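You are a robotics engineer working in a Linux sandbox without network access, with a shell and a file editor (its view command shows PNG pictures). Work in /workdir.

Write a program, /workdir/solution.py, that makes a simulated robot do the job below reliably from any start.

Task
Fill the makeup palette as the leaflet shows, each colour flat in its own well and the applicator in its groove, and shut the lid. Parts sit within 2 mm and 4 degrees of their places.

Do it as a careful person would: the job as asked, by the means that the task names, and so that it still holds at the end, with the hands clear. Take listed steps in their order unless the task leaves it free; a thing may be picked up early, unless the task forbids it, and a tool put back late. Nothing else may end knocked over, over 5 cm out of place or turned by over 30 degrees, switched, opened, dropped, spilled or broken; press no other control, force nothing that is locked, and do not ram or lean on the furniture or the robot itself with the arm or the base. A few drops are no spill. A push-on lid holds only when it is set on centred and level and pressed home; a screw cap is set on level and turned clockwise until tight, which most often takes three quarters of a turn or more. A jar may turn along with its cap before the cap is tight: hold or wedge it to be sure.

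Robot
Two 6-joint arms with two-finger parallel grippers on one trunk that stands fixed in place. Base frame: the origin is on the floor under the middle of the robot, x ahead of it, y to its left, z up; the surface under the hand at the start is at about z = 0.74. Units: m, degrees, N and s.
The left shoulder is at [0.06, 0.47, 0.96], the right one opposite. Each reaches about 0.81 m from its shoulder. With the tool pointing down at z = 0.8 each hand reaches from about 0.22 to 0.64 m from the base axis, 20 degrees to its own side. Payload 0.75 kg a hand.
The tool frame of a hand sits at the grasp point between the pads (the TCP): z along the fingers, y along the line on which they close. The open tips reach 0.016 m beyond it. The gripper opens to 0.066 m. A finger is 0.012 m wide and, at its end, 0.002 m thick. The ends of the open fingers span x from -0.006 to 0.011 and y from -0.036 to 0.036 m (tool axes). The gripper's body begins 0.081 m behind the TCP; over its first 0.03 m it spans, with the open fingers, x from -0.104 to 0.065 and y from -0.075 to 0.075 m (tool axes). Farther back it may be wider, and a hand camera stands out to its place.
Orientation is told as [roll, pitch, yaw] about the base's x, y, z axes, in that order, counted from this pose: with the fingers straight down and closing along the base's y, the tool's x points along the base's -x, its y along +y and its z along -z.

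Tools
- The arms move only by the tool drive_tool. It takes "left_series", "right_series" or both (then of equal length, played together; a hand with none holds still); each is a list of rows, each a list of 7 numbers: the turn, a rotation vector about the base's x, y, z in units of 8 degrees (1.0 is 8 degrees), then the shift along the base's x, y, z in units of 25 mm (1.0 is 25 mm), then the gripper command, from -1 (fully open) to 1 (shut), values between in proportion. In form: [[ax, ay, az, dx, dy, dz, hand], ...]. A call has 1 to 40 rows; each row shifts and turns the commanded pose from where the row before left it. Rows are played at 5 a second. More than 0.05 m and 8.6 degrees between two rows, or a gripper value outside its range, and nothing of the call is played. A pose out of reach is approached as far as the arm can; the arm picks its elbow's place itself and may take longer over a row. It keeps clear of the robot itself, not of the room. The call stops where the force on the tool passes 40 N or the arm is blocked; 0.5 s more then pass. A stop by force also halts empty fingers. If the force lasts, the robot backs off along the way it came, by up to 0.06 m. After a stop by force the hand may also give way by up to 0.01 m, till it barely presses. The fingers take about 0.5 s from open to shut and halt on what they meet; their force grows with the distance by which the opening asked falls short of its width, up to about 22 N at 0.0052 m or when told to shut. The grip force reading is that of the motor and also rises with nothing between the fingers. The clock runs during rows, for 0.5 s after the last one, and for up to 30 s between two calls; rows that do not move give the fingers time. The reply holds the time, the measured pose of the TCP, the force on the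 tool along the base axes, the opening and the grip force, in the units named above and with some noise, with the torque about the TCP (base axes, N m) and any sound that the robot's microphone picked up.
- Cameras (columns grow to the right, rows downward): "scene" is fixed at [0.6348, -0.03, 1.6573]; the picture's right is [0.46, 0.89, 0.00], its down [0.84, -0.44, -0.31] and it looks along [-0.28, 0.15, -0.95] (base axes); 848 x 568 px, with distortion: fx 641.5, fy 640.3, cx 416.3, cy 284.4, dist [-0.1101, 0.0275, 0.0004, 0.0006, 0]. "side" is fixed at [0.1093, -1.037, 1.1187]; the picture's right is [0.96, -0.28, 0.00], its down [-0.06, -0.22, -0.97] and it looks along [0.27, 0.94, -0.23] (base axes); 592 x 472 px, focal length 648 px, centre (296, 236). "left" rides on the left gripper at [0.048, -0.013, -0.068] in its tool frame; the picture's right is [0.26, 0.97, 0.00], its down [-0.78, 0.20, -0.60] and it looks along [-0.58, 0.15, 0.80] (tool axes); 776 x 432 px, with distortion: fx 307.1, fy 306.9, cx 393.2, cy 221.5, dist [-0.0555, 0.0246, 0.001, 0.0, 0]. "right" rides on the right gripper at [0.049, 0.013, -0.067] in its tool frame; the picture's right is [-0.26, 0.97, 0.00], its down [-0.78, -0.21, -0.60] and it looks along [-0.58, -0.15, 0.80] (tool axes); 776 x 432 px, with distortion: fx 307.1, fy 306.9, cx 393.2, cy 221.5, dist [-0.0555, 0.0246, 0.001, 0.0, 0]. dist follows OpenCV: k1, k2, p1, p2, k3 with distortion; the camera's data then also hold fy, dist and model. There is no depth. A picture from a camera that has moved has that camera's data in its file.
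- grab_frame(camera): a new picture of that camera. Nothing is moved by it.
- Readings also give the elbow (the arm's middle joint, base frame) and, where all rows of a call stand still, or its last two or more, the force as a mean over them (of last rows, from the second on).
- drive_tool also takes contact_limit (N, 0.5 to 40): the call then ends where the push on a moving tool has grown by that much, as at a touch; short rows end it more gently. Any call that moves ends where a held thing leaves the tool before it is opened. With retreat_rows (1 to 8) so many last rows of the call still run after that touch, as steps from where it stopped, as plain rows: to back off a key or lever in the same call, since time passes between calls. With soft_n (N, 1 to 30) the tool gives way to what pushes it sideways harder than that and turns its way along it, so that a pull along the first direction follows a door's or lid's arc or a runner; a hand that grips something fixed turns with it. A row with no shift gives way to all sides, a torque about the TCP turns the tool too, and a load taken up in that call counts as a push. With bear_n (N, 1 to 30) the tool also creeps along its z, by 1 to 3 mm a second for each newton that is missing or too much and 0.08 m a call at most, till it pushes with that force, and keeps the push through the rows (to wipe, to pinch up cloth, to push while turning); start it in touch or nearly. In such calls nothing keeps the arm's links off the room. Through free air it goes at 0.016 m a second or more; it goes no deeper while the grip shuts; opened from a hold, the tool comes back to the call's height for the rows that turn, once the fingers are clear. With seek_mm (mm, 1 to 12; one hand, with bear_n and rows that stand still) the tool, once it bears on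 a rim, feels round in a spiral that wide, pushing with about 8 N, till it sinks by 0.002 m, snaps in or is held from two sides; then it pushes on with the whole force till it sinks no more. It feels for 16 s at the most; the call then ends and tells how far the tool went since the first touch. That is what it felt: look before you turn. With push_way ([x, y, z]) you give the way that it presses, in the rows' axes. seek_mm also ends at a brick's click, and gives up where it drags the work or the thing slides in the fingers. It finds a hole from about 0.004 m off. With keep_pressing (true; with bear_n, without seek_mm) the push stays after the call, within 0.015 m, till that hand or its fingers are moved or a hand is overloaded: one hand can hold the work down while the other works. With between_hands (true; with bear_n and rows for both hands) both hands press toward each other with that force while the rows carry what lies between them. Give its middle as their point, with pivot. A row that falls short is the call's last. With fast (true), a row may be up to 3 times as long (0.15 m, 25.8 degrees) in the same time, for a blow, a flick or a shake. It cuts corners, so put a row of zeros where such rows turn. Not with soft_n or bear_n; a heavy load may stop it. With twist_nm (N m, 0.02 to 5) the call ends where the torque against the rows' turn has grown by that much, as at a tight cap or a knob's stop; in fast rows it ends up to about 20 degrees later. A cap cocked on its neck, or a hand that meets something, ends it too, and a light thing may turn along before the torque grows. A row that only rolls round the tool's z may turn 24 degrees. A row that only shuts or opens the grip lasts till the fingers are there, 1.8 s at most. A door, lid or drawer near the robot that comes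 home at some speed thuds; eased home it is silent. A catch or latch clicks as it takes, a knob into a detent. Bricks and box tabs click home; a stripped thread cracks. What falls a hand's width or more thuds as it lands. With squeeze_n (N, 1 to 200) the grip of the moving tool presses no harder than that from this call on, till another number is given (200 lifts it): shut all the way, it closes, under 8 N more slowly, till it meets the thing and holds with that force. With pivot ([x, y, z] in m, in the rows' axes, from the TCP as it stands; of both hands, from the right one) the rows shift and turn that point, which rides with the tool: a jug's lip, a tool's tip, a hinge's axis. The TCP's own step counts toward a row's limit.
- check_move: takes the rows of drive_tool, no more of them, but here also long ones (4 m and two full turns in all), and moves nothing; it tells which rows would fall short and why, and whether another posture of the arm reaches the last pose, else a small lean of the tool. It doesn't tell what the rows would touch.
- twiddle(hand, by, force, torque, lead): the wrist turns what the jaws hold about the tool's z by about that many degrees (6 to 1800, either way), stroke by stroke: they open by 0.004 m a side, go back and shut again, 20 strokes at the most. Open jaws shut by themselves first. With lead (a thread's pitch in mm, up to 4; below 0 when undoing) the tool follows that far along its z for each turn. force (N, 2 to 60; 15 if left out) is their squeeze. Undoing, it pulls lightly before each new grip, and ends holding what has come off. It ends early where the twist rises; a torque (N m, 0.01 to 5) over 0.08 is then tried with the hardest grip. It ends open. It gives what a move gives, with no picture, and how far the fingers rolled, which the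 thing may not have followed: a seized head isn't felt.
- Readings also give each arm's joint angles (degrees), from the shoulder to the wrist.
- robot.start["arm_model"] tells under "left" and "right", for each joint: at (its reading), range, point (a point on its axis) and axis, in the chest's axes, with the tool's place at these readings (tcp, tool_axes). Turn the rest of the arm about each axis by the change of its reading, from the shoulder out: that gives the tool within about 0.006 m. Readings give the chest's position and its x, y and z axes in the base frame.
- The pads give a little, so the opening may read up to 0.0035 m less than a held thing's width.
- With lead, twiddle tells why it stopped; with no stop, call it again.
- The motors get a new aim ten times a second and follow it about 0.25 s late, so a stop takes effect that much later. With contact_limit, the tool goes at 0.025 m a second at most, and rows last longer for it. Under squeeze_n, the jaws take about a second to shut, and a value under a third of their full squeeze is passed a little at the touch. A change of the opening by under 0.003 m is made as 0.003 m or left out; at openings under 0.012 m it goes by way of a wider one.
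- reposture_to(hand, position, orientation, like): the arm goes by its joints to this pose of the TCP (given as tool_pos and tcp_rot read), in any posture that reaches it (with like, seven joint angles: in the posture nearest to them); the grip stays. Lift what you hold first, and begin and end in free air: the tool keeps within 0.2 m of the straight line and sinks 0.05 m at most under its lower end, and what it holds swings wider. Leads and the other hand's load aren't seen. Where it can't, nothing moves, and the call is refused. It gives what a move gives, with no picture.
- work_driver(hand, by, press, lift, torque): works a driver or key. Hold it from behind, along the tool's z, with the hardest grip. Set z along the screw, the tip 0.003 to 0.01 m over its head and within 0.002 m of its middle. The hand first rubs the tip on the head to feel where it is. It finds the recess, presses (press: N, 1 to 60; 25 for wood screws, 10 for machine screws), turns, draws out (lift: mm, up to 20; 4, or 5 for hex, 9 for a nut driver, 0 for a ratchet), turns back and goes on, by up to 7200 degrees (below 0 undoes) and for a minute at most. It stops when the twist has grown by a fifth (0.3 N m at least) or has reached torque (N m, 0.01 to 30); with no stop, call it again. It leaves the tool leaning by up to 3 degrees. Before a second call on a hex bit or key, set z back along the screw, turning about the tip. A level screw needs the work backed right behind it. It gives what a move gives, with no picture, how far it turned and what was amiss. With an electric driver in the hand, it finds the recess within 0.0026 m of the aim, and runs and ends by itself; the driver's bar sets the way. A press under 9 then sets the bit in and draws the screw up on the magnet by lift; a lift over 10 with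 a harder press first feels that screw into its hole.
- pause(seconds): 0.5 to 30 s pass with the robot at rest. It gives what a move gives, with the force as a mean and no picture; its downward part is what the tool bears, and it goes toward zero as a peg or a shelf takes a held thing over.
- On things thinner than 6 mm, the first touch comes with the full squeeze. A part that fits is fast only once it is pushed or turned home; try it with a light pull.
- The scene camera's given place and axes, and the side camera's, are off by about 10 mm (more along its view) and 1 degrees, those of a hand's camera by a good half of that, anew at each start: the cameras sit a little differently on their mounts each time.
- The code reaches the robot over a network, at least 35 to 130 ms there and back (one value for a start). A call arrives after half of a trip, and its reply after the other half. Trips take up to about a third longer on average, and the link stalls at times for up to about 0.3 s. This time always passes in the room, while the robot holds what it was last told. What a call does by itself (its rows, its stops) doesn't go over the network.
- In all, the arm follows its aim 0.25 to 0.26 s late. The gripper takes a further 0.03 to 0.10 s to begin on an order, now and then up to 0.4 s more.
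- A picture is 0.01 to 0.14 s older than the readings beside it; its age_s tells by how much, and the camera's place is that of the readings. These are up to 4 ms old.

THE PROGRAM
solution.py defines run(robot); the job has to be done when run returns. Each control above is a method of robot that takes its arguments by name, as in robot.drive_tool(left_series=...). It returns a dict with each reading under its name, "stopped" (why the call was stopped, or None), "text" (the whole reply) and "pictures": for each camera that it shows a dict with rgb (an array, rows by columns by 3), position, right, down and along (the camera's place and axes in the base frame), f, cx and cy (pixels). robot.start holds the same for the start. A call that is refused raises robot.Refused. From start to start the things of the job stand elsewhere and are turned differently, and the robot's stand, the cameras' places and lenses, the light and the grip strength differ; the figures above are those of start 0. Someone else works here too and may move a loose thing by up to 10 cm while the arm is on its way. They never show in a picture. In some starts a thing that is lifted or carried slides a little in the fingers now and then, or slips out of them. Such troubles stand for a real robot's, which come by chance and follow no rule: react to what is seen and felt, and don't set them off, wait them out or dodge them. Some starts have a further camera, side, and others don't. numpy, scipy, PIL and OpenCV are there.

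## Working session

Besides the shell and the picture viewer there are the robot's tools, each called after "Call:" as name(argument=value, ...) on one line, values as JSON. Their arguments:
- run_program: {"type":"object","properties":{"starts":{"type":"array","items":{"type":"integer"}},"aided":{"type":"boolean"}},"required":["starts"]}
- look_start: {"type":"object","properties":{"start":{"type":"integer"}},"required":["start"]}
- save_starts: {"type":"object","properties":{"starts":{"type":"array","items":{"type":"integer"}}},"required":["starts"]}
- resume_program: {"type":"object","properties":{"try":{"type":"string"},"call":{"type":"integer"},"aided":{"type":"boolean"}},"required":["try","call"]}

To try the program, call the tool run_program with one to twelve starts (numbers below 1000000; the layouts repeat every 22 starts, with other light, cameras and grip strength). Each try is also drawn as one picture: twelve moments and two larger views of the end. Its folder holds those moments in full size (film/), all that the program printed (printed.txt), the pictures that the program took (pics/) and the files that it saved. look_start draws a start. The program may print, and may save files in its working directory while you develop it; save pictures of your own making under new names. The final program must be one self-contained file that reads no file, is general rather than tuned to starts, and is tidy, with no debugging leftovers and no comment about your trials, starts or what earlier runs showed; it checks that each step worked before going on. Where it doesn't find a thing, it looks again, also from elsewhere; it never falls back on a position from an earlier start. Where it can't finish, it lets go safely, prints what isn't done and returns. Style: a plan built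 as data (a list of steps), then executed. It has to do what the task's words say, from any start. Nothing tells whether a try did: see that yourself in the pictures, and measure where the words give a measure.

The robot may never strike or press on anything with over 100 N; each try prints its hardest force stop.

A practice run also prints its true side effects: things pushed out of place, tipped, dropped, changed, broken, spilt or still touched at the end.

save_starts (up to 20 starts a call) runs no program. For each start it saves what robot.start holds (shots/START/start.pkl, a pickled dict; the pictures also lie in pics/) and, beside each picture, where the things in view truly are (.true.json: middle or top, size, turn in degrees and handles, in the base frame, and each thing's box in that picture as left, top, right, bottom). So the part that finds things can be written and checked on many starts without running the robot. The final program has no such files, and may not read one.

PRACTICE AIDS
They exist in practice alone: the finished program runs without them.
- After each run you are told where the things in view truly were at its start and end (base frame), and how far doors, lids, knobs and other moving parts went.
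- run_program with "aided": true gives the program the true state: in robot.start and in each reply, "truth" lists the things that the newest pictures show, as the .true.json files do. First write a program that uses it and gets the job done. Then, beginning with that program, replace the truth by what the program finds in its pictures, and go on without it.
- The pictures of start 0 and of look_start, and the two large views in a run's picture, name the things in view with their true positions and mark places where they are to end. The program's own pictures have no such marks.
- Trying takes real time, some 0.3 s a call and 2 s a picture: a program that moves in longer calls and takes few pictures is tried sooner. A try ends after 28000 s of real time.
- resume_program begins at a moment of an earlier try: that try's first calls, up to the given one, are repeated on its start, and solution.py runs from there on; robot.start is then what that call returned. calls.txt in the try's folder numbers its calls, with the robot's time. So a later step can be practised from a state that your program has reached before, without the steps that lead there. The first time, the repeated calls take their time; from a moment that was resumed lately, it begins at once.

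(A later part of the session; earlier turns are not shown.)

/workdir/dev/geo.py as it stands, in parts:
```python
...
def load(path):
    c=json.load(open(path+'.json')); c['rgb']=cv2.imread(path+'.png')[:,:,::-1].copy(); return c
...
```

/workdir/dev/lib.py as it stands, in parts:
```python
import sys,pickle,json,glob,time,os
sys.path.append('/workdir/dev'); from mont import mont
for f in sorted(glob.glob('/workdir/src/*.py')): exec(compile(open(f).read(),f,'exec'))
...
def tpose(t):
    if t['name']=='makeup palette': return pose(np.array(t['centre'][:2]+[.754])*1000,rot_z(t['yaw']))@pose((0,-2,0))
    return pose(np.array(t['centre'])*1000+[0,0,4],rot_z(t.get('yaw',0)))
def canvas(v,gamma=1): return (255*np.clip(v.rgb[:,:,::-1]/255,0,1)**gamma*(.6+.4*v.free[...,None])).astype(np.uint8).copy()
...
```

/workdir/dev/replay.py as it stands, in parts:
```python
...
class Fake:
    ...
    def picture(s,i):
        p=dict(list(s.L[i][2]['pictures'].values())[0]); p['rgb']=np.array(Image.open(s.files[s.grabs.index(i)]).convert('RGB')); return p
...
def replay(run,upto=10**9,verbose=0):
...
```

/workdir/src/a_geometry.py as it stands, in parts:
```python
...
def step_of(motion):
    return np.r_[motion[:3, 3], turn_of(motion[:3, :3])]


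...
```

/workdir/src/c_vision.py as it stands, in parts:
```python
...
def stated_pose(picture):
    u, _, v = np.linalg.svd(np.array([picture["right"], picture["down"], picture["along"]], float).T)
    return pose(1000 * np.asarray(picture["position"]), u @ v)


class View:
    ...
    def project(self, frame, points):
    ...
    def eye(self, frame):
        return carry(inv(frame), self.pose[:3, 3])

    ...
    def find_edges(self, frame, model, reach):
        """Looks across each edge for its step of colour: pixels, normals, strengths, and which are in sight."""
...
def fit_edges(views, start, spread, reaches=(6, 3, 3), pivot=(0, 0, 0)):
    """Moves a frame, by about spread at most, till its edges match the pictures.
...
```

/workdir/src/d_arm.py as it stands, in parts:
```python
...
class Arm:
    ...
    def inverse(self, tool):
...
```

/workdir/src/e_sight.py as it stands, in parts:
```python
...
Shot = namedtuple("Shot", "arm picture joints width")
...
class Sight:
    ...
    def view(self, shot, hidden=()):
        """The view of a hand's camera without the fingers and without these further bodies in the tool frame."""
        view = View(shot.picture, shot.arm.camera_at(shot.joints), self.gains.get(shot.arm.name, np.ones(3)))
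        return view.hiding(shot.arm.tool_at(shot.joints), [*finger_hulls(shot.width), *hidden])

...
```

```bash
cd /workdir; grep -v '^  ' runs/012_start0/debug.txt | grep -E 'release|lie|TRUTH|grip|jiggle|moved|MISHAP|held|TEXT' | cut -c1-150
```

```text
[49] grip 0.4 jiggle [0.08 0.01 0.2 ] width 24.6
[68] at release: free 4.5 bottom -3.0
[68] TRUTH white eyeshadow pan [-0.72 -1.19  5.  ] tilt 1 yaw -23.0 palette [0.458, -0.007, 0.748] -91.0
[69] jiggle [1.52 0.62 1.05]
[74] lie white 1.0 80 [-0.51  0.02 -0.38  2.97 -1.46 -0.  ]
[74] TRUTH white eyeshadow pan [-0.72 -1.19  3.  ] tilt 0 yaw -23.0 palette [0.458, -0.007, 0.748] -91.0
[90] grip -0.1 jiggle [ 1.06 -1.19  0.43] width 24.6
[112] at release: free 4.5 bottom -2.9
[112] TRUTH yellow eyeshadow pan [ 0.27 -0.55  5.  ] tilt 0 yaw -23.0 palette [0.458, -0.007, 0.748] -91.0
[113] jiggle [ 0.36 -0.93  0.58]
[118] lie yellow 1.0 76 [ 0.16  0.42 -0.19 -0.82  0.19 -0.  ]
[118] TRUTH yellow eyeshadow pan [ 0.27 -0.55  3.  ] tilt 0 yaw -22.0 palette [0.458, -0.007, 0.748] -91.0
[135] grip 0.3 jiggle [ 0.25 -0.33  0.09] width 24.6
[154] at release: free 4.9 bottom 0.3
[154] TRUTH orange eyeshadow pan [0.27 0.08 8.  ] tilt 1 yaw -43.0 palette [0.458, -0.007, 0.748] -91.0
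[155] jiggle [ 0.36 -0.9  -0.31]
[160] lie orange 1.0 76 [ 0.11  0.47 -0.15 -1.15  0.11 -0.  ]
[160] TRUTH orange eyeshadow pan [0.27 0.08 3.  ] tilt 0 yaw -43.0 palette [0.458, -0.007, 0.748] -91.0
[179] grip -0.5 jiggle [0.29 0.2  0.1 ] width 24.6
[197] at release: free 4.1 bottom -2.7
[197] TRUTH red eyeshadow pan [-1.09 -1.21  6.  ] tilt 1 yaw -39.0 palette [0.458, -0.007, 0.748] -91.0
[198] jiggle [ 0.1  0.2 -0. ]
[203] lie red 1.0 76 [-0.24 -0.34 -0.55 -0.54 -0.34  0.  ]
[203] TRUTH red eyeshadow pan [-0.09 -1.19  3.  ] tilt 0 yaw -39.0 palette [0.458, -0.007, 0.748] -91.0
[222] grip -2.3 jiggle [ 0.06 -0.23  0.27] width 24.6
[246] at release: free 2.1 bottom -1.1
[246] TRUTH purple eyeshadow pan [-1.1  -0.58  7.  ] tilt 0 yaw -20.0 palette [0.458, -0.007, 0.748] -91.0
[247] jiggle [0.98 1.71 0.26]
[252] lie purple 1.0 76 [-0.42  0.03 -0.39 -0.88  0.61  0.  ]
[252] TRUTH purple eyeshadow pan [-0.1  -0.56  3.  ] tilt 0 yaw -19.0 palette [0.458, -0.007, 0.748] -91.0
[270] grip 0.2 jiggle [-0.19 -0.15 -0.15] width 24.6
[285] at release: free 4.2 bottom -2.5
[285] TRUTH blue eyeshadow pan [-0.11  0.07  5.  ] tilt 1 yaw -43.0 palette [0.457, -0.007, 0.748] -91.0
[286] jiggle [-0.04  0.63  0.2 ]
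[291] lie blue 1.0 76 [ 0.1   0.16  0.1  -0.22 -0.48 -0.  ]
[291] TRUTH blue eyeshadow pan [-0.11  0.07  3.  ] tilt 0 yaw -43.0 palette [0.457, -0.007, 0.748] -91.0
[309] grip 0.0 jiggle [ 0.2  -0.21  0.19] width 24.6
[328] at release: free 4.0 bottom -2.9
[328] TRUTH green eyeshadow pan [-0.48 -0.2   5.  ] tilt 1 yaw -20.0 palette [0.457, -0.007, 0.748] -91.0
[329] jiggle [2.66 1.98 0.53]
[334] lie green 1.0 76 [-0.28 -0.25 -0.33 -0.61  0.3  -0.  ]
[334] TRUTH green eyeshadow pan [-0.48 -0.2   3.  ] tilt 0 yaw -22.0 palette [0.457, -0.007, 0.748] -91.0
[350] grip 0.4 jiggle [ 0.29 -0.    0.1 ] width 24.6
[368] at release: free 4.8 bottom -3.3
[368] TRUTH brown eyeshadow pan [ 0.53 -0.55  5.  ] tilt 1 yaw -39.0 palette [0.457, -0.007, 0.748] -91.0
[369] jiggle [-0.06  0.19  0.08]
[374] lie brown 1.0 76 [ 0.51 -0.27 -0.5  -0.67  1.6   0.  ]
[374] TRUTH brown eyeshadow pan [ 0.53 -0.55  3.  ] tilt 0 yaw -39.0 palette [0.457, -0.007, 0.748] -91.0
[391] grip -1.0 jiggle [1.13 0.24 0.56] width 24.6
[415] at release: free 3.5 bottom -1.7
[415] TRUTH black eyeshadow pan [0.52 0.07 6.  ] tilt 1 yaw -29.0 palette [0.457, -0.007, 0.748] -91.0
[416] jiggle [ 0.43 -0.32  0.3 ]
[421] lie black 1.0 76 [-0.13  0.17 -0.51 -0.3   1.53  0.  ]
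[421] TRUTH black eyeshadow pan [0.52 0.07 3.  ] tilt 0 yaw -29.0 palette [0.457, -0.007, 0.748] -91.0
[438] grip 0.3 jiggle [1.1  1.24 0.67] width 42.9
[461] at release: free 4.5 bottom -1.7
[461] TRUTH highlighter pan [-0.72  0.01  5.  ] tilt 1 yaw 0.0 palette [0.457, -0.007, 0.748] -91.0
[462] jiggle [ 0.95 -0.86 -0.16]
[467] lie highlighter 1.0 132 [ 0.53 -0.2   1.33 -0.3  -0.03  0.37]
[467] TRUTH highlighter pan [0.26 1.02 3.  ] tilt 0 yaw 1.0 palette [0.457, -0.007, 0.748] -91.0
[486] grip 1.1 jiggle [0.89 0.3  0.61] width 42.9
[508] at release: free 4.8 bottom -0.9
[508] TRUTH blusher pan [-1.1  -0.01  6.  ] tilt 0 yaw 1.0 palette [0.458, -0.007, 0.748] -91.0
[509] jiggle [0.47 0.21 0.3 ]
[514] lie blusher 1.0 132 [-0.08 -0.08  0.98  0.53 -0.47 -0.91]
[514] TRUTH blusher pan [-0.1   0.01  3.  ] tilt 0 yaw -1.0 palette [0.458, -0.007, 0.748] -91.0
[531] grip 1.1 jiggle [0.1  0.33 0.3 ] width 42.9
[548] at release: free 4.9 bottom -1.1
[548] TRUTH bronzer pan [-0.47 -0.    6.  ] tilt 1 yaw 0.0 palette [0.458, -0.007, 0.748] -91.0
[549] jiggle [ 0.68 -0.14  0.6 ]
[554] lie bronzer 1.0 132 [-0.37  0.48  0.3  -0.66 -0.77 -0.39]
[554] TRUTH bronzer pan [-0.47 -0.    3.  ] tilt 0 yaw 0.0 palette [0.458, -0.007, 0.748] -91.0
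[572] grip 0.3 jiggle [0.7  0.22 0.75] width 6.5
[576] moved palette [-25.39   4.89  -0.41   0.69   0.06 -12.9 ]
[578] moved palette [-36.37   0.04  -0.79   0.4    0.07  -0.21]
[599] at release: free 5.5 bottom -0.3
[599] TRUTH applicator [-32.54  -1.14   8.  ] tilt 1 yaw 180.0 palette [0.463, 0.019, 0.748] -104.0
[600] jiggle [-0.22  0.01  0.01]
[603] moved palette [36.05  0.27  0.42 -0.52  0.22  0.22]
[605] lie applicator 0.44 60 [-1.7  -1.33 -0.91 -4.89  1.54  0.22]
[605] TRUTH applicator [-32.54  -1.14   6.  ] tilt 4 yaw 181.0 palette [0.463, 0.019, 0.748] -104.0
```

```bash
cd /workdir; grep -v '^  ' runs/012_start2/debug.txt | grep -E 'release|lie|TRUTH|grip|jiggle|moved|MISHAP|held|TEXT|palette 0' | cut -c1-150 | head -80
```

```text
[15] palette 0.84 125 [ 1.9  -3.78 -0.43  0.07  0.24  2.41]
[46] grip 0.3 jiggle [ 0.2  -0.23  0.3 ] width 24.299999999999997
[49] held [(0.79, 19, array([-0.45,  0.9 ,  0.05, -0.02, -0.08, -0.  ])), (0.92, 22, array([-0.77,  0.71,  0.51,  0.01, -9.67,  0.03]))]
[49] palette 0.8 90 [ 0.28 -1.78 -0.34  0.18  0.15  1.09]
[51] MISHAP the palette is not where it was
[51] TRUTH white eyeshadow pan [-0.14 -4.02 13.  ] tilt 10 yaw 0.0 palette [0.456, 0.009, 0.748] -97.0
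[71] grip 0.7 jiggle [ 0.11 -0.23  0.1 ] width 24.299999999999997
[74] palette 0.84 134 [ 0.16  1.26  0.34 -0.38  0.02 -0.81]
[76] MISHAP the palette is not where it was
[76] TRUTH yellow eyeshadow pan [ 1.34  2.6  15.  ] tilt 0 yaw -9.0 palette [0.456, 0.009, 0.748] -97.0
[96] grip -2.7 jiggle [-0.33  0.23  0.1 ] width 24.299999999999997
[99] MISHAP the palette is not where it was
[99] TRUTH orange eyeshadow pan [ 1.05 -1.08 27.  ] tilt 1 yaw -29.0 palette [0.456, 0.009, 0.748] -97.0
[117] grip -1.5 jiggle [ 0.21 -0.21  0.1 ] width 24.299999999999997
[120] MISHAP the palette is not where it was
[120] TRUTH red eyeshadow pan [-2.82 -3.61 20.  ] tilt 2 yaw -30.0 palette [0.456, 0.009, 0.748] -97.0
[138] grip -0.2 jiggle [-0.11 -0.24  0.19] width 24.299999999999997
[141] MISHAP the palette is not where it was
[141] TRUTH purple eyeshadow pan [-0.86 -0.97 27.  ] tilt 2 yaw -10.0 palette [0.456, 0.009, 0.748] -97.0
[158] grip -0.0 jiggle [0.54 0.01 0.4 ] width 24.299999999999997
[161] MISHAP the palette is not where it was
[161] TRUTH blue eyeshadow pan [-2.38 -2.78 22.  ] tilt 1 yaw -41.0 palette [0.456, 0.009, 0.748] -97.0
[178] grip -0.3 jiggle [ 0.44 -0.87  0.38] width 24.299999999999997
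[181] MISHAP the palette is not where it was
[181] TRUTH green eyeshadow pan [-1.65 -1.73 24.  ] tilt 0 yaw -20.0 palette [0.456, 0.009, 0.748] -97.0
[199] grip -0.8 jiggle [ 0.11 -0.01  0.2 ] width 24.299999999999997
[202] palette 0.8 210 [ 0.44  0.56 -0.26 -0.02 -0.15 -0.04]
[204] palette 0.78 203 [ 0.1  -0.07 -0.01 -0.01 -0.01 -0.01]
[216] at release: free 3.7 bottom -1.4
[216] TRUTH brown eyeshadow pan [ 0.43 -0.07  6.  ] tilt 0 yaw -38.0 palette [0.456, 0.009, 0.748] -97.0
[217] jiggle [-0.1  0.2  0.1]
[220] MISHAP the palette is not where it was
[220] TRUTH brown eyeshadow pan [ 0.43 -0.07  3.  ] tilt 0 yaw -38.0 palette [0.456, 0.009, 0.748] -97.0
[238] grip 0.5 jiggle [ 0.04 -0.93 -0.  ] width 24.299999999999997
[241] palette 0.86 202 [ 0.03 -0.09  0.18  0.12  0.17  0.18]
[243] palette 0.85 201 [ 0.05  0.29  0.08 -0.07 -0.17 -0.01]
[255] at release: free 4.8 bottom -1.9
[255] TRUTH black eyeshadow pan [-1.34  0.1   6.  ] tilt 0 yaw -30.0 palette [0.456, 0.009, 0.748] -97.0
[256] jiggle [-0.    0.12  0.1 ]
[259] palette 0.84 210 [ 0.08  0.11 -0.39  0.11  0.04 -0.03]
[261] lie black 0.68 52 [-0.98 -1.2   4.62 -6.32 -2.02 -0.01]
[261] TRUTH black eyeshadow pan [-0.34  0.22  3.  ] tilt 0 yaw -30.0 palette [0.456, 0.009, 0.748] -97.0
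[278] grip -0.0 jiggle [0.99 0.06 0.72] width 42.6
[281] moved palette [  1.04 -34.77   0.97   1.09  -0.92  -0.2 ]
[281] palette 0.83 105 [  0.43 -35.49   0.55   0.85  -0.45  -0.33]
[283] MISHAP the palette is not where it was
[283] TRUTH highlighter pan [  1.55 -34.69  15.  ] tilt 1 yaw 0.0 palette [0.456, 0.009, 0.748] -97.0
[301] grip 0.3 jiggle [-0.51  0.15  0.08] width 42.6
[304] MISHAP the palette is not where it was
[304] TRUTH blusher pan [  1.34 -38.01  26.  ] tilt 0 yaw 0.0 palette [0.456, 0.009, 0.748] -97.0
[322] grip 0.2 jiggle [0.1 0.1 0.2] width 42.6
[324] TEXT ["right hand out of reach, approached as far as the arm can: row 23 (row 23: the arm would meet the robot's body; short by 0.005 m and 0.0 
[324] MISHAP the right arm fell short
[324] TRUTH bronzer pan [ 10.   -72.48  30.  ] tilt 0 yaw 1.0 palette [0.456, 0.009, 0.748] -97.0
[343] grip -1.0 jiggle [-0.32 -0.28 -0.21] width 6.1000000000000005
[347] held [(0.38, 16, array([-2.21, -0.43,  0.06,  0.04, -0.04,  2.52])), (0.65, 22, array([ 1.72,  0.16, -2.22,  0.1 , -7.52,  1.14]))]
[347] MISHAP the palette is not where it was
[347] TRUTH applicator [ 26.86 -36.83  22.  ] tilt 14 yaw 188.0 palette [0.457, 0.021, 0.748] -104.0
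```

View /workdir/runs/012_start0/film.png

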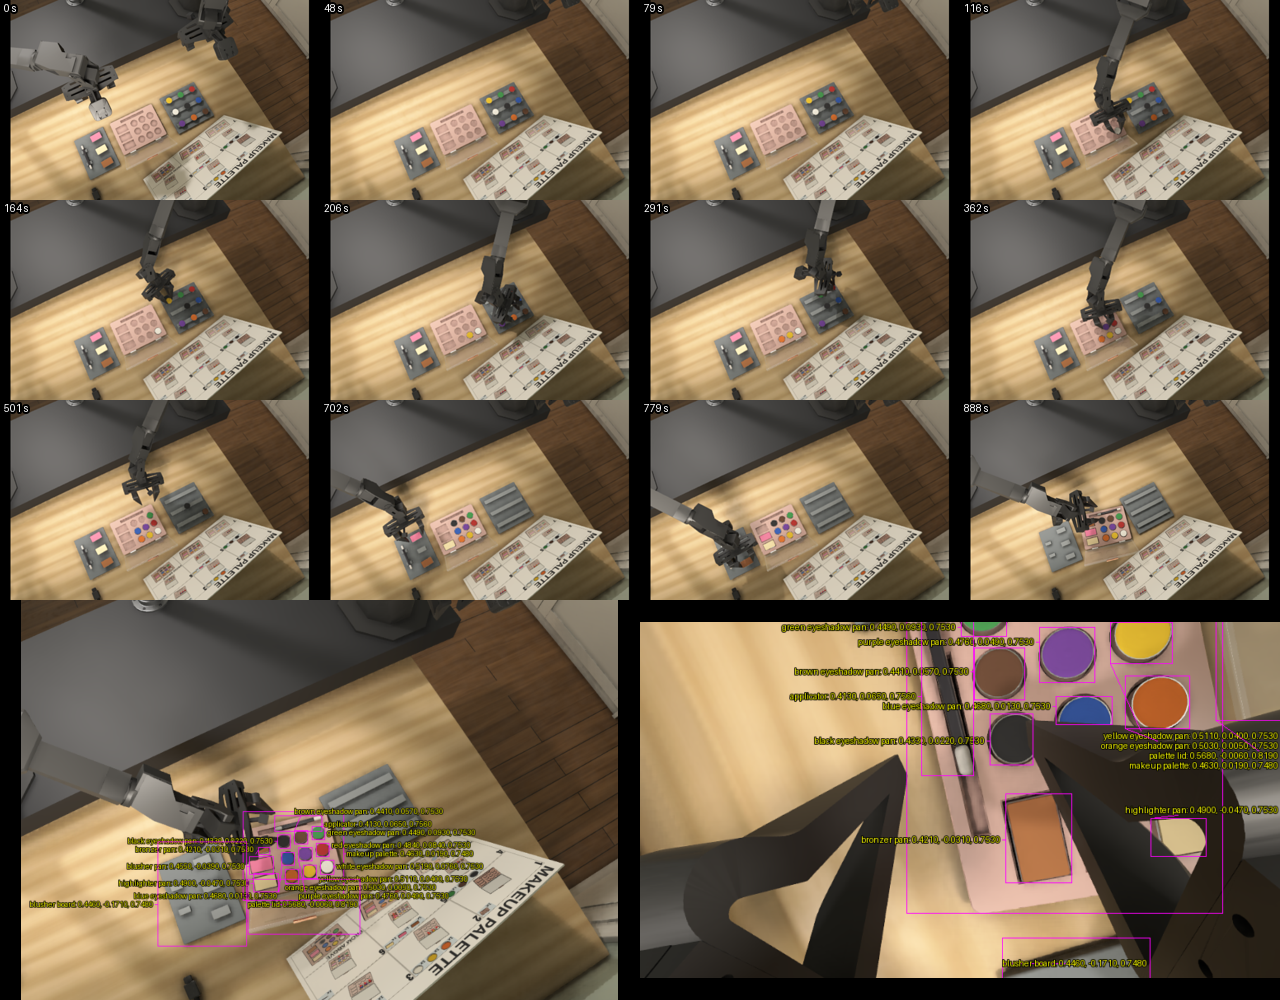

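```bash
cd /workdir; cat > dev/tr.py <<'E'
import pickle,sys
run,a,b,hand=sys.argv[1],int(sys.argv[2]),int(sys.argv[3]),sys.argv[4]; names=sys.argv[5:]
L=pickle.load(open(f'/workdir/runs/{run}/log.pkl','rb'))
for i in range(a,min(b+1,len(L))):
    n,k,d=L[i]; T=d.get('truth',[])
    out=[[t.get(x) for x in ('centre','yaw','tilt','now') if x in t] for nm in names for t in T if t['name'].startswith(nm)]
    print(i,n[:5],len(k.get(hand+'_series',[])),d.get(hand+'_tool_pos'),d.get(hand+'_tcp_rot'),d.get(hand+'_width'),*out)
E
python3 dev/tr.py 012_start0 554 578 right appl 'blusher b' makeup; python3 dev/tr.py 012_start2 340 347 right appl 'blusher b' makeup;  ls runs/012_start0/pics | tail -22
```

```text
554 grab_ 0 None None None [[0.465, -0.235, 0.76], 0.0, 0] [[0.465, -0.195, 0.748], -90.0, 0] [[0.458, -0.007, 0.748], -91.0, 0]
555 drive 20 [0.4538, -0.22, 0.811] [0.7, 35.4, -175.3] 0.05 [[0.465, -0.235, 0.76], 0.0, 0] [[0.465, -0.195, 0.748], -90.0, 0] [[0.458, -0.007, 0.748], -91.0, 0]
556 drive 4 [0.4544, -0.2208, 0.8114] [0.5, 35.3, -175.3] 0.024 [[0.465, -0.235, 0.76], 0.0, 0] [[0.465, -0.195, 0.748], -90.0, 0] [[0.458, -0.007, 0.748], -91.0, 0]
557 grab_ 0 None None None [[0.465, -0.235, 0.76], 0.0, 0] [[0.465, -0.195, 0.748], -90.0, 0] [[0.458, -0.007, 0.748], -91.0, 0]
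558 drive 10 [0.4502, -0.2224, 0.7813] [1.4, 34.2, -174.6] 0.024 [[0.465, -0.235, 0.76], 0.0, 0] [[0.465, -0.195, 0.748], -90.0, 0] [[0.458, -0.007, 0.748], -91.0, 0]
559 grab_ 0 None None None [[0.465, -0.235, 0.76], 0.0, 0] [[0.465, -0.195, 0.748], -90.0, 0] [[0.458, -0.007, 0.748], -91.0, 0]
560 drive 4 [0.4508, -0.2219, 0.7815] [0.8, 34.4, -175.3] 0.017 [[0.465, -0.235, 0.76], 0.0, 0] [[0.465, -0.195, 0.748], -90.0, 0] [[0.458, -0.007, 0.748], -91.0, 0]
561 drive 3 [0.4521, -0.22, 0.7816] [0.8, 34.5, -175.2] 0.017 [[0.465, -0.235, 0.76], 0.0, 0] [[0.465, -0.195, 0.748], -90.0, 0] [[0.458, -0.007, 0.748], -91.0, 0]
562 drive 3 [0.4511, -0.2212, 0.7795] [0.9, 34.2, -175.2] 0.017 [[0.465, -0.235, 0.76], 0.0, 0] [[0.465, -0.195, 0.748], -90.0, 0] [[0.458, -0.007, 0.748], -91.0, 0]
563 drive 3 [0.4522, -0.2207, 0.7796] [1.2, 34.3, -174.7] 0.017 [[0.465, -0.235, 0.76], 0.0, 0] [[0.465, -0.195, 0.748], -90.0, 0] [[0.458, -0.007, 0.748], -91.0, 0]
564 drive 3 [0.4493, -0.2224, 0.7772] [1.4, 33.9, -174.5] 0.017 [[0.465, -0.235, 0.76], 0.0, 0] [[0.465, -0.195, 0.748], -90.0, 0] [[0.458, -0.007, 0.748], -91.0, 0]
565 drive 3 [0.4518, -0.2207, 0.7783] [1.2, 34.0, -175.0] 0.017 [[0.465, -0.235, 0.76], 0.0, 0] [[0.465, -0.195, 0.748], -90.0, 0] [[0.458, -0.007, 0.748], -91.0, 0]
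566 drive 3 [0.4506, -0.2225, 0.7771] [1.5, 34.2, -174.5] 0.017 [[0.465, -0.235, 0.76], 0.0, 0] [[0.465, -0.195, 0.748], -90.0, 0] [[0.458, -0.007, 0.748], -91.0, 0]
567 drive 3 [0.4516, -0.2223, 0.7771] [1.6, 34.2, -174.7] 0.017 [[0.465, -0.235, 0.76], 0.0, 0] [[0.465, -0.195, 0.748], -90.0, 0] [[0.458, -0.007, 0.748], -91.0, 0]
568 drive 3 [0.452, -0.2219, 0.7764] [1.6, 34.1, -174.7] 0.017 [[0.465, -0.235, 0.76], 0.0, 0] [[0.465, -0.195, 0.748], -90.0, 0] [[0.458, -0.007, 0.748], -91.0, 0]
569 drive 3 [0.4511, -0.2205, 0.775] [1.2, 33.8, -174.7] 0.017 [[0.465, -0.235, 0.76], 0.0, 0] [[0.465, -0.195, 0.748], -90.0, 0] [[0.458, -0.007, 0.748], -91.0, 0]
570 drive 3 [0.4513, -0.2205, 0.7743] [1.5, 33.5, -174.4] 0.017 [[0.465, -0.235, 0.76], 0.0, 0] [[0.465, -0.195, 0.748], -90.0, 0] [[0.458, -0.007, 0.748], -91.0, 0]
571 drive 2 [0.4512, -0.2201, 0.7743] [1.4, 33.4, -174.5] 0.017 [[0.465, -0.235, 0.76], 0.0, 0] [[0.465, -0.195, 0.748], -90.0, 0] [[0.458, -0.007, 0.748], -91.0, 0]
572 drive 4 [0.4518, -0.2198, 0.775] [1.6, 33.7, -174.3] 0.0065 [[0.466, -0.232, 0.76], 0.0, 1] [[0.465, -0.195, 0.748], -90.0, 0] [[0.458, -0.007, 0.748], -91.0, 0]
573 drive 9 [0.4523, -0.2201, 0.7991] [1.3, 34.1, -174.6] 0.0065 [[0.466, -0.232, 0.784], 0.0, 0] [[0.465, -0.195, 0.748], -90.0, 0] [[0.458, -0.007, 0.748], -91.0, 0]
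574 drive 40 [0.4204, -0.0735, 0.7956] [16.9, -7.4, -11.2] 0.0065 [[0.426, -0.074, 0.782], 158.0, 32] [[0.446, -0.171, 0.748], -94.0, 0] [[0.463, 0.019, 0.748], -103.0, 0]
575 drive 25 [0.3934, -0.0096, 0.7865] [3.7, 31.1, -85.8] 0.0065 [[0.399, -0.004, 0.777], 90.0, 10] [[0.446, -0.171, 0.748], -94.0, 0] [[0.463, 0.019, 0.748], -103.0, 0]
576 grab_ 0 None None None [[0.399, -0.004, 0.777], 90.0, 10] [[0.446, -0.171, 0.748], -94.0, 0] [[0.463, 0.019, 0.748], -103.0, 0]
577 drive 16 [0.3973, 0.0249, 0.7767] [4.6, 32.1, -100.0] 0.0065 [[0.406, 0.028, 0.766], 75.0, 9] [[0.446, -0.171, 0.748], -94.0, 0] [[0.463, 0.019, 0.748], -103.0, 0]
578 grab_ 0 None None None [[0.406, 0.028, 0.766], 75.0, 9] [[0.446, -0.171, 0.748], -94.0, 0] [[0.463, 0.019, 0.748], -103.0, 0]
340 drive 3 [0.4571, -0.225, 0.7767] [-0.4, 40.7, 179.8] 0.0167 [[0.465, -0.235, 0.76], 0.0, 0] [[0.465, -0.195, 0.748], -90.0, 0] [[0.456, 0.009, 0.748], -97.0, 0]
341 drive 3 [0.4553, -0.2261, 0.775] [-0.2, 40.3, 180.0] 0.0167 [[0.465, -0.235, 0.76], 0.0, 0] [[0.465, -0.195, 0.748], -90.0, 0] [[0.456, 0.009, 0.748], -97.0, 0]
342 drive 2 [0.4551, -0.2263, 0.7748] [-0.1, 40.2, 179.9] 0.0167 [[0.465, -0.235, 0.76], 0.0, 0] [[0.465, -0.195, 0.748], -90.0, 0] [[0.456, 0.009, 0.748], -97.0, 0]
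343 drive 4 [0.4548, -0.2266, 0.7746] [-0.1, 40.1, 179.9] 0.0061 [[0.465, -0.236, 0.76], 0.0, 0] [[0.465, -0.195, 0.748], -90.0, 0] [[0.456, 0.009, 0.748], -97.0, 0]
344 drive 9 [0.4555, -0.2287, 0.7984] [0.1, 40.4, 179.3] 0.0061 [[0.466, -0.237, 0.783], -1.0, 0] [[0.465, -0.195, 0.748], -90.0, 0] [[0.456, 0.009, 0.748], -97.0, 0]
345 drive 40 [0.3852, -0.0507, 0.7914] [21.9, 2.7, -28.2] 0.0065 [[0.39, -0.046, 0.779], 144.0, 29] [[0.408, -0.143, 0.748], -98.0, 0] [[0.457, 0.021, 0.748], -104.0, 0]
346 drive 21 [0.3498, 0.01, 0.7802] [-0.2, 36.3, -96.9] 0.0065 [[0.358, 0.018, 0.772], 84.0, 14] [[0.408, -0.143, 0.748], -98.0, 0] [[0.457, 0.021, 0.748], -104.0, 0]
347 grab_ 0 None None None [[0.358, 0.018, 0.772], 84.0, 14] [[0.408, -0.143, 0.748], -98.0, 0] [[0.457, 0.021, 0.748], -104.0, 0]
566_right.json
566_right.png
582_right.json
582_right.png
584_right.json
584_right.png
600_right.json
600_right.png
602_right.json
602_right.png
605_right.json
605_right.png
607_right.json
607_right.png
625_right.json
625_right.png
627_right.json
627_right.png
653_right.json
653_right.png
655_right.json
655_right.png
```

```bash
cd /workdir; cat > dev/ov.py <<'E'
"""overlay(run, call): state just before the picture of `call` was used, with the present src for the vision."""
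import sys; sys.path.append('/workdir/dev'); from replay import *
import cv2
from lib import *
import lib
def state(run,call):
    G=replay('/workdir/runs/'+run,call-1); R=G['R']; J=G['JOB']; cam=R.L[call][1]['camera']; pic=R.picture(call)
    truth={t['name']:t for t in R.L[call][2].get('truth',[])}
    if cam=='scene': return J,pic,truth
    arm=J.arms[cam=='right']
    return J,Shot(arm,pic,arm.inverse(stated_pose(pic)@inv(arm.stated_mount)),arm.width),truth
def draw(v,items,z=2,gamma=.8):
    im=cv2.resize(canvas(v,gamma),None,fx=z,fy=z,interpolation=cv2.INTER_CUBIC)
    for frame,model in items:
        m=model(v.eye(frame)); hits,n,st,ins=v.find_edges(frame,m,3); px=v.project(frame,m.points); miss=((px-hits)*n).sum(1)
        for p,s,i,e in zip(px,st,ins,miss):
            if i: cv2.circle(im,tuple(np.round((p*z+(z-1)/2)*16).astype(int)),24,(0,255,0) if s>0 and abs(e)<1.2 else (0,0,255) if s>0 else (255,0,0),-1,cv2.LINE_AA,4)
    return im
E
cat > /tmp/x.py <<'E'
import sys; sys.path.append('/workdir/dev'); from ov import *
ims=[]
for c in (49,51):
    J,shot,T=state('012_start2',c); S=J.sight; v=S.view(shot)
    fit=fit_edges({v:partial(palette_edges,S.parts)},S.palette,(4,4,4,1.5,1.5,1.5),(8,5,3,3))
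    print(fit.support,fit.count,step_of(inv(S.palette)@fit.pose),step_of(inv(tpose(T['makeup palette']))@fit.pose))
    ims.append(draw(v,[(fit.pose,partial(palette_edges,S.parts))]))
cv2.imwrite('/tmp/a.png',np.vstack(ims))
E
python3 /tmp/x.py; head -20 runs/012_start2/debug.txt
```

```text
0.7142857142857143 90 [ 0.77 -0.31 -0.34  0.46  0.41  0.83] [-2.85 -0.47 -0.2   0.62  0.41  0.99]
0.710691823899371 113 [ 0.03  0.3  -0.03  0.16  0.06  0.13] [-3.31 -1.64 -0.23  0.5   0.2   1.39]
  [5] palette fit 1.0 357
  [5] white [471.88 157.98 764.  ]
  [5] yellow [417.24 158.67 764.  ]
  [5] orange [527.02 212.02 764.  ]
  [5] red [418.51 267.83 764.  ]
  [5] purple [526.38 157.27 764.  ]
  [5] blue [472.98 267.35 764.  ]
  [5] green [417.85 213.27 764.  ]
  [5] brown [527.96 266.79 764.  ]
  [5] black [472.49 212.56 764.  ]
  [5] highlighter [ 468.13 -171.29  764.  ]
  [5] blusher [ 413.48 -170.72  764.  ]
  [5] bronzer [ 523.27 -172.02  764.  ]
  [5] applicator [ 467.81 -236.28  764.  ]
[13] mount [1.0, 1.0, 1.0, 1.0, 1.0, 1.0] [  9.87   5.81 -10.46   0.12  -0.08  -0.17]
  [13] palette fit 0.37 95
  [13] palette fit 1.0 230
  [13] palette 1.0 230 [-9.38 -6.31  0.61  0.03 -0.06 -1.25]
  [15] palette fit 0.84 125
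[15] palette 0.84 125 [ 1.9  -3.78 -0.43  0.07  0.24  2.41]
```

View /tmp/a.png

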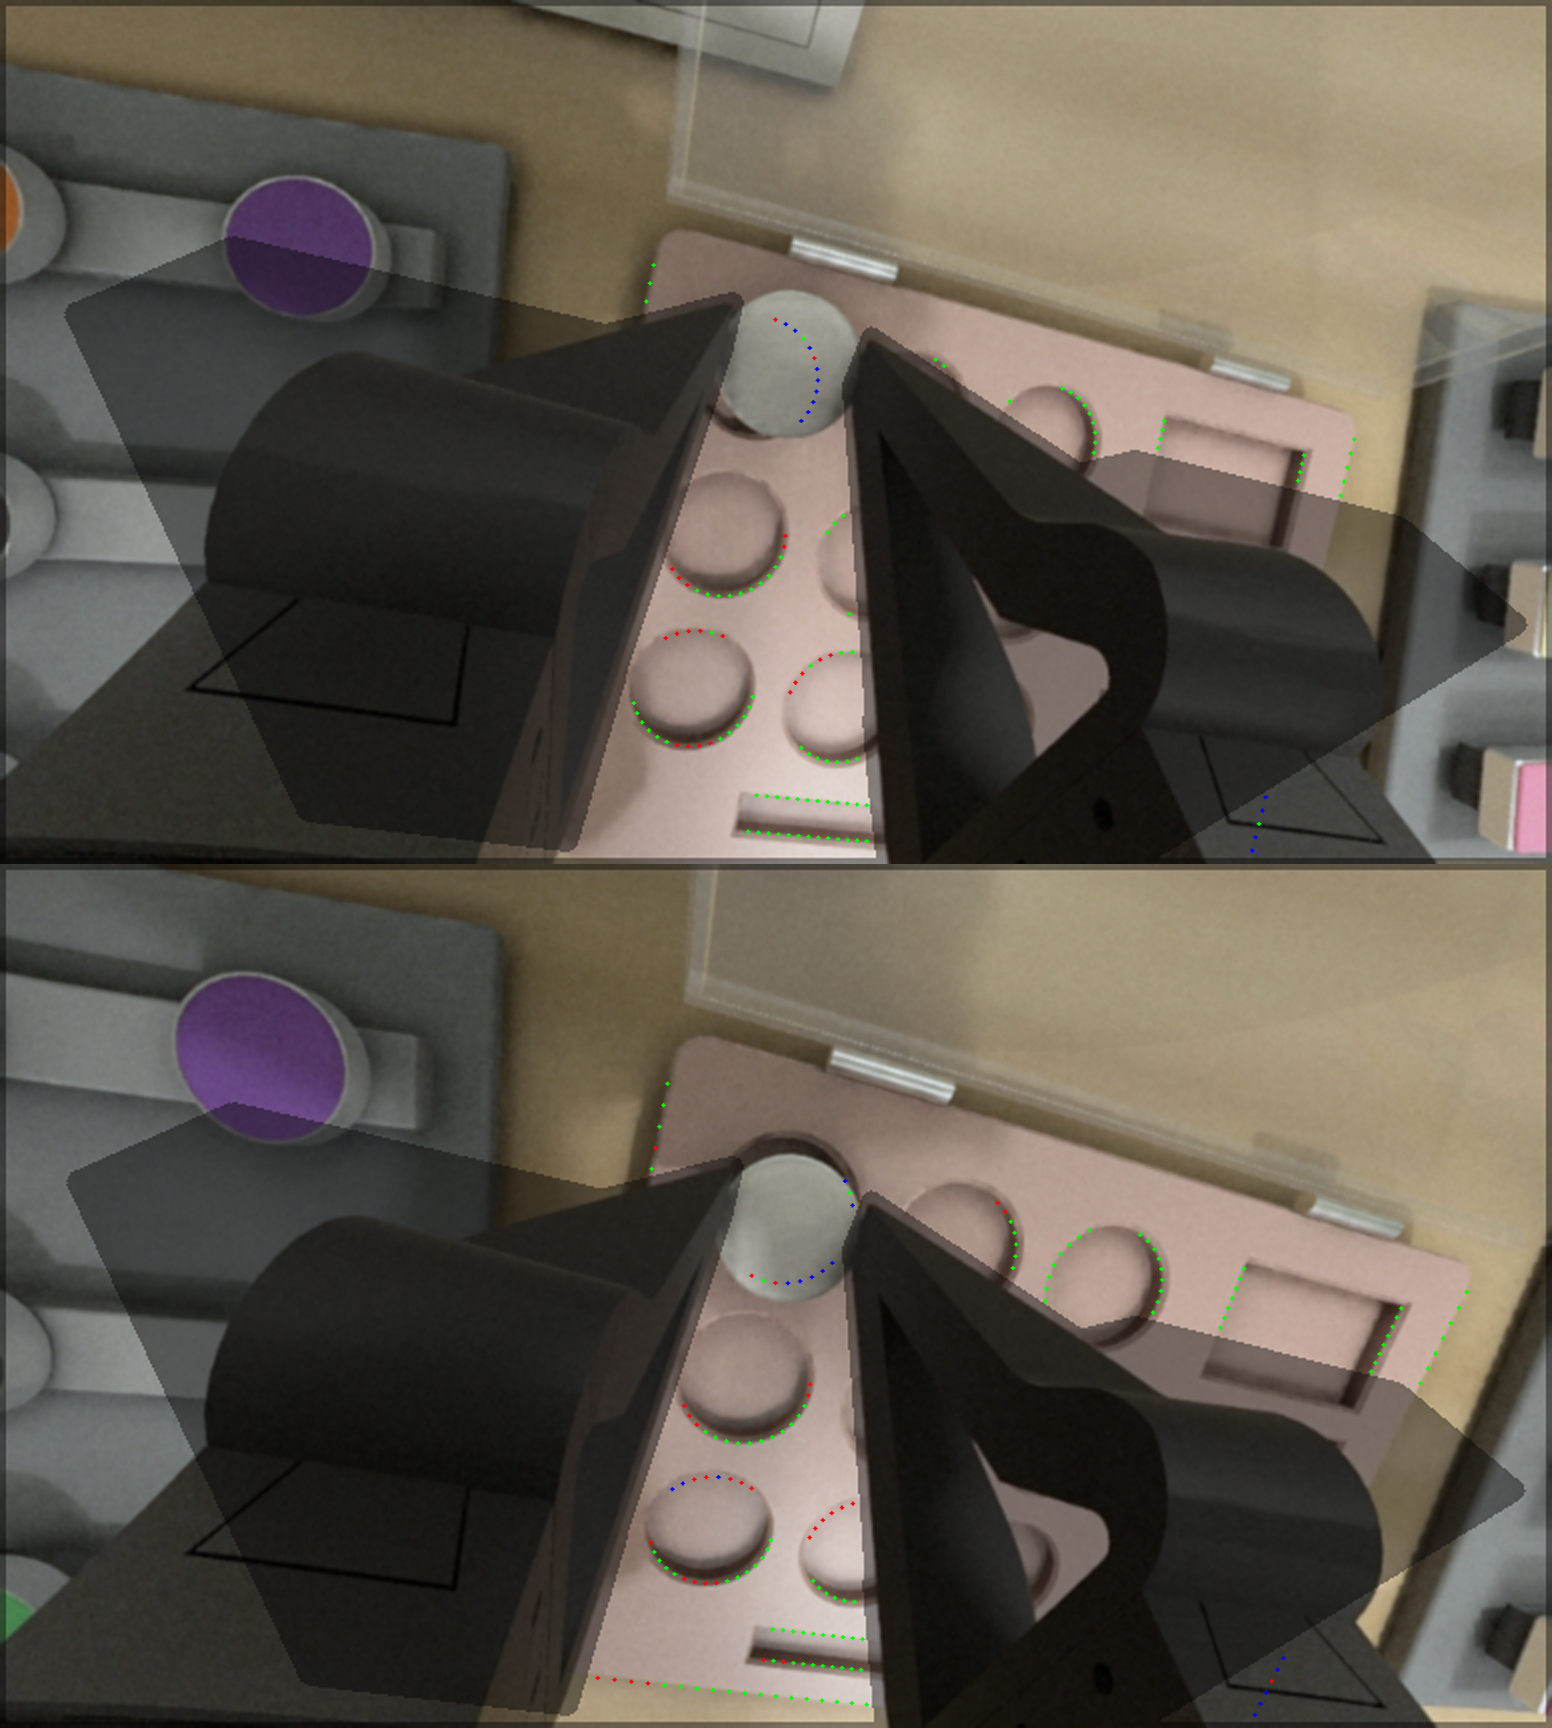

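```bash
cd /workdir; ls -l --time-style=full-iso runs/012_start0/{log.pkl,pics/000_scene.png,pics/011_right.png,film.png} runs/012_start2/{log.pkl,pics/000_scene.png,pics/011_right.png,film.png} | cut -c30-; awk '/\[13[5-9]\]|\[14[0-9]\]|\[15[0-4]\]|\[20[3-9]\]|\[21[0-9]\]|\[22[0-2]\]|\[48[0-9]\]|\[49[0-9]\]|\[50[0-8]\]/' runs/012_start0/debug.txt | cut -c1-170
```

```text
504 1970-01-01 00:00:00.000000000 +0000 runs/012_start0/film.png
574 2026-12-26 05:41:55.892196933 +0000 runs/012_start0/log.pkl
169 1970-01-01 00:00:00.000000000 +0000 runs/012_start0/pics/000_scene.png
746 1970-01-01 00:00:00.000000000 +0000 runs/012_start0/pics/011_right.png
674 1970-01-01 00:00:00.000000000 +0000 runs/012_start2/film.png
171 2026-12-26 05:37:45.936186390 +0000 runs/012_start2/log.pkl
647 1970-01-01 00:00:00.000000000 +0000 runs/012_start2/pics/000_scene.png
[135] grip 0.3 jiggle [ 0.25 -0.33  0.09] width 24.6
  [138] held [(1.0, 25, array([-1.92,  0.06, -0.02,  0.  , -0.02,  0.  ])), (1.0, 25, array([-1.95,  0.05, -0.13,  0.01, -1.52,  0.  ]))]
  [138] palette fit 0.89 143
[138] palette 0.89 143 [-0.38 -0.47 -0.19 -0.2   0.   -0.09]
  [140] held [(1.0, 25, array([-0.01,  0.02,  0.06, -0.  , -0.05, -0.  ])), (1.0, 25, array([-0.06,  0.01,  0.04,  0.  , -1.12,  0.  ]))]
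  [140] palette fit 0.92 115
  [140] palette 0.92 115 [-0.01  0.11  0.28 -0.04 -0.03 -0.03]
  [140] sink [-1.21  0.97 -9.36] [-0.26  0.66 -0.32 -0.14 -0.14  0.22]
  [141] sink [-2.18  0.43 -9.2 ] [ 0.21  0.6   0.65  0.15 -0.13  0.06]
  [142] sink [ 0.16 -1.7  -5.45] [ 0.2   0.7   0.    0.39  0.07 -0.46]
  [143] sink [ 0.94 -1.07 -5.11] [ 0.21  0.78 -0.87  0.1  -0.02 -0.18]
  [144] sink [-0.08  1.24 -8.47] [ 0.21  0.89 -0.41 -0.19 -0.3   0.14]
  [145] sink [-0.41  0.89 -8.4 ] [-0.24  0.85  0.54 -0.03 -0.43  0.14]
  [146] sink [-0.17 -0.9  -6.21] [-0.17  0.93  0.17  0.08 -0.24  0.25]
  [147] sink [-0.42  0.04 -6.28] [ 0.27  0.73 -0.11 -0.18 -0.52  0.15]
  [148] sink [-0.43  0.28 -6.37] [ 0.38  0.86 -0.18 -0.2  -0.39  0.16]
  [149] sink [-0.23  0.66 -5.78] [ 0.33  0.76  0.04 -0.2  -0.5   0.23]
  [150] sink [ 0.8  -0.32 -3.2 ] [ 0.29  0.72  0.52 -0.09 -0.4   0.27]
  [151] sink [ 0.4   0.42 -3.09] [-0.13  0.64 -0.06 -0.19 -0.44  0.24]
  [152] sink [ 0.15  0.99 -3.19] [-0.13  0.81 -0.27 -0.11 -0.15  0.17]
  [153] sink [ 0.05  0.98 -3.19] [-0.13  0.87 -0.23 -0.11 -0.26  0.11]
[154] at release: free 4.9 bottom 0.3
[154] TRUTH orange eyeshadow pan [0.27 0.08 8.  ] tilt 1 yaw -43.0 palette [0.458, -0.007, 0.748] -91.0
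  [203] palette fit 0.98 303
  [203] palette 0.98 303 [-0.    0.07 -0.11 -0.33 -0.07  0.  ]
[203] lie red 1.0 76 [-0.24 -0.34 -0.55 -0.54 -0.34  0.  ]
[203] TRUTH red eyeshadow pan [-0.09 -1.19  3.  ] tilt 0 yaw -39.0 palette [0.458, -0.007, 0.748] -91.0
[203] grasp purple left (True, 26, 9.997769853876319) (True, 26, -10.39301357713019) 0.1
[206] part purple 1.0 found [-1.69  0.3  -0.55] residual [-0.02 -0.06 -0.44  0.04 -0.08 -0.02] z 763.9718267063578
[208] part purple 1.0 found [-0.02 -0.09 -0.42] residual [-0.01 -0.07 -0.38 -0.02  0.04  0.01] z 763.9386742487366
  [209] sink [ 1.08 -0.37 -9.55] [ 0.19  0.75  0.44  0.04 -0.28 -0.06]
  [210] sink [ 0.02  0.37 -8.12] [-0.17  0.84 -0.27 -0.19 -0.19  0.02]
  [211] sink [-0.52  0.22 -5.56] [-0.2   0.7  -0.24  0.16 -0.08  0.02]
  [212] sink [-1.02  0.39 -4.17] [-0.2   0.52  0.01  0.23 -0.15 -0.05]
  [213] sink [-0.17 -0.48 -3.5 ] [ 0.19  0.52  0.8   0.27 -0.39 -0.33]
  [214] sink [-0.16  0.71 -3.18] [ 0.19  0.69 -0.23  0.36  0.14 -0.48]
  [215] sink [-0.3   0.8  -3.17] [-0.23  0.69 -0.02  0.16 -0.09 -0.28]
  [216] sink [ 0.34 -0.03 -1.88] [-0.32  0.69  0.64  0.2  -0.08 -0.46]
  [217] sink [-0.17  0.61 -1.96] [-0.29  0.79 -0.09  0.08  0.01 -0.23]
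  [218] sink [-0.27  0.61 -1.86] [-0.31  0.85 -0.07  0.08  0.01 -0.22]
  [219] sink [-0.91  0.34 -1.56] [-0.23  0.95 -0.19  0.23  0.32 -0.39]
  [220] sink [ 1.64 -1.45  2.34] [ 0.19  0.71  0.62 -0.2  -0.13 -0.19]
[222] grip -2.3 jiggle [ 0.06 -0.23  0.27] width 24.6
  [480] sink [ 0.11 -0.49 -2.53] [-0.3   0.89 -0.4   0.31 -0.1  -0.1 ]
  [481] sink [ 0.35 -1.37 -1.8 ] [-0.38  0.84 -0.14 -0.54 -0.21  0.36]
  [482] sink [ 0.83  0.31 -0.82] [-0.45  0.83  0.38 -0.07 -0.13 -0.03]
  [483] sink [-0.28 -0.27 -1.12] [-0.47  0.87 -0.25 -0.05 -0.28  0.11]
  [484] sink [-0.68 -0.12 -0.23] [-0.45  0.78 -0.14  0.1  -0.33  0.14]
[486] grip 1.1 jiggle [0.89 0.3  0.61] width 42.9
  [489] held [(1.0, 45, array([ 0.29, -0.79,  0.72,  0.04,  0.03,  0.06])), (1.0, 44, array([-0.16, -0.79,  1.86, -0.11,  0.  ,  0.05]))]
  [489] palette fit 0.95 299
  [489] palette 0.95 299 [-0.05 -0.13 -0.03  0.25 -0.05 -0.  ]
  [491] held [(1.0, 44, array([-0.32,  0.03,  0.65,  0.04,  0.03, -0.12])), (1.0, 44, array([-0.72, -0.08,  1.47,  4.61,  0.06, -0.07]))]
  [491] palette fit 0.91 288
  [491] palette 0.91 288 [-0.02  0.1  -0.11 -0.04  0.05  0.  ]
  [491] sink [ -0.41   0.52 -10.03] [ 0.3   0.76 -0.53  0.22 -0.07  0.03]
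  [492] sink [ 0.27 -0.03 -8.24] [ 0.23  0.76 -0.59  0.36 -0.04 -0.14]
  [493] sink [ 0.29 -0.26 -7.25] [ 0.25  0.78 -0.61  0.23  0.03  0.04]
  [494] sink [ 0.82 -1.22 -6.26] [-0.24  0.73 -0.51  0.07  0.03 -0.16]
  [495] sink [ 0.9   0.33 -4.26] [-0.3   0.51  0.29  0.2  -0.16 -0.04]
  [496] sink [-0.21 -0.69 -5.64] [-0.4   0.47 -0.09  0.14 -0.51  0.06]
  [497] sink [ 0.22  0.37 -3.46] [-0.28  0.53  0.29  0.02 -0.03  0.2 ]
  [498] sink [-0.78 -0.12 -4.45] [-0.27  0.6  -0.22  0.03 -0.32  0.12]
  [499] sink [-0.44  0.21 -4.05] [ 0.17  0.65  0.53 -0.05 -0.37  0.43]
  [500] sink [-0.57  0.17 -4.04] [ 0.22  0.71 -0.19  0.14 -0.48  0.43]
  [501] sink [-0.72  0.1  -4.04] [ 0.24  0.8  -0.24  0.29 -0.44  0.29]
  [502] sink [-0.85 -0.07 -4.04] [ 0.28  0.83 -0.13  0.45 -0.55 -0.03]
  [503] sink [-0.8   0.06 -4.04] [ 0.3   0.87  0.57  0.63 -0.47 -0.22]
  [504] sink [-0.81  0.06 -3.94] [ 0.41  0.88  0.57  0.63 -0.39 -0.13]
  [505] sink [-0.71  0.06 -3.94] [ 0.5   0.89  0.61  0.64 -0.38 -0.15]
  [506] sink [-0.87 -0.15 -3.54] [ 0.63  0.86  0.78  0.48 -0.46  0.19]
  [507] sink [-0.79 -0.08 -3.35] [ 0.75  0.92  0.71  0.48 -0.27  0.17]
[508] at release: free 4.8 bottom -0.9
[508] TRUTH blusher pan [-1.1  -0.01  6.  ] tilt 0 yaw 1.0 palette [0.458, -0.007, 0.748] -91.0ls: cannot access 'runs/012_start2/pics/011_right.png': No such file or directory
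```

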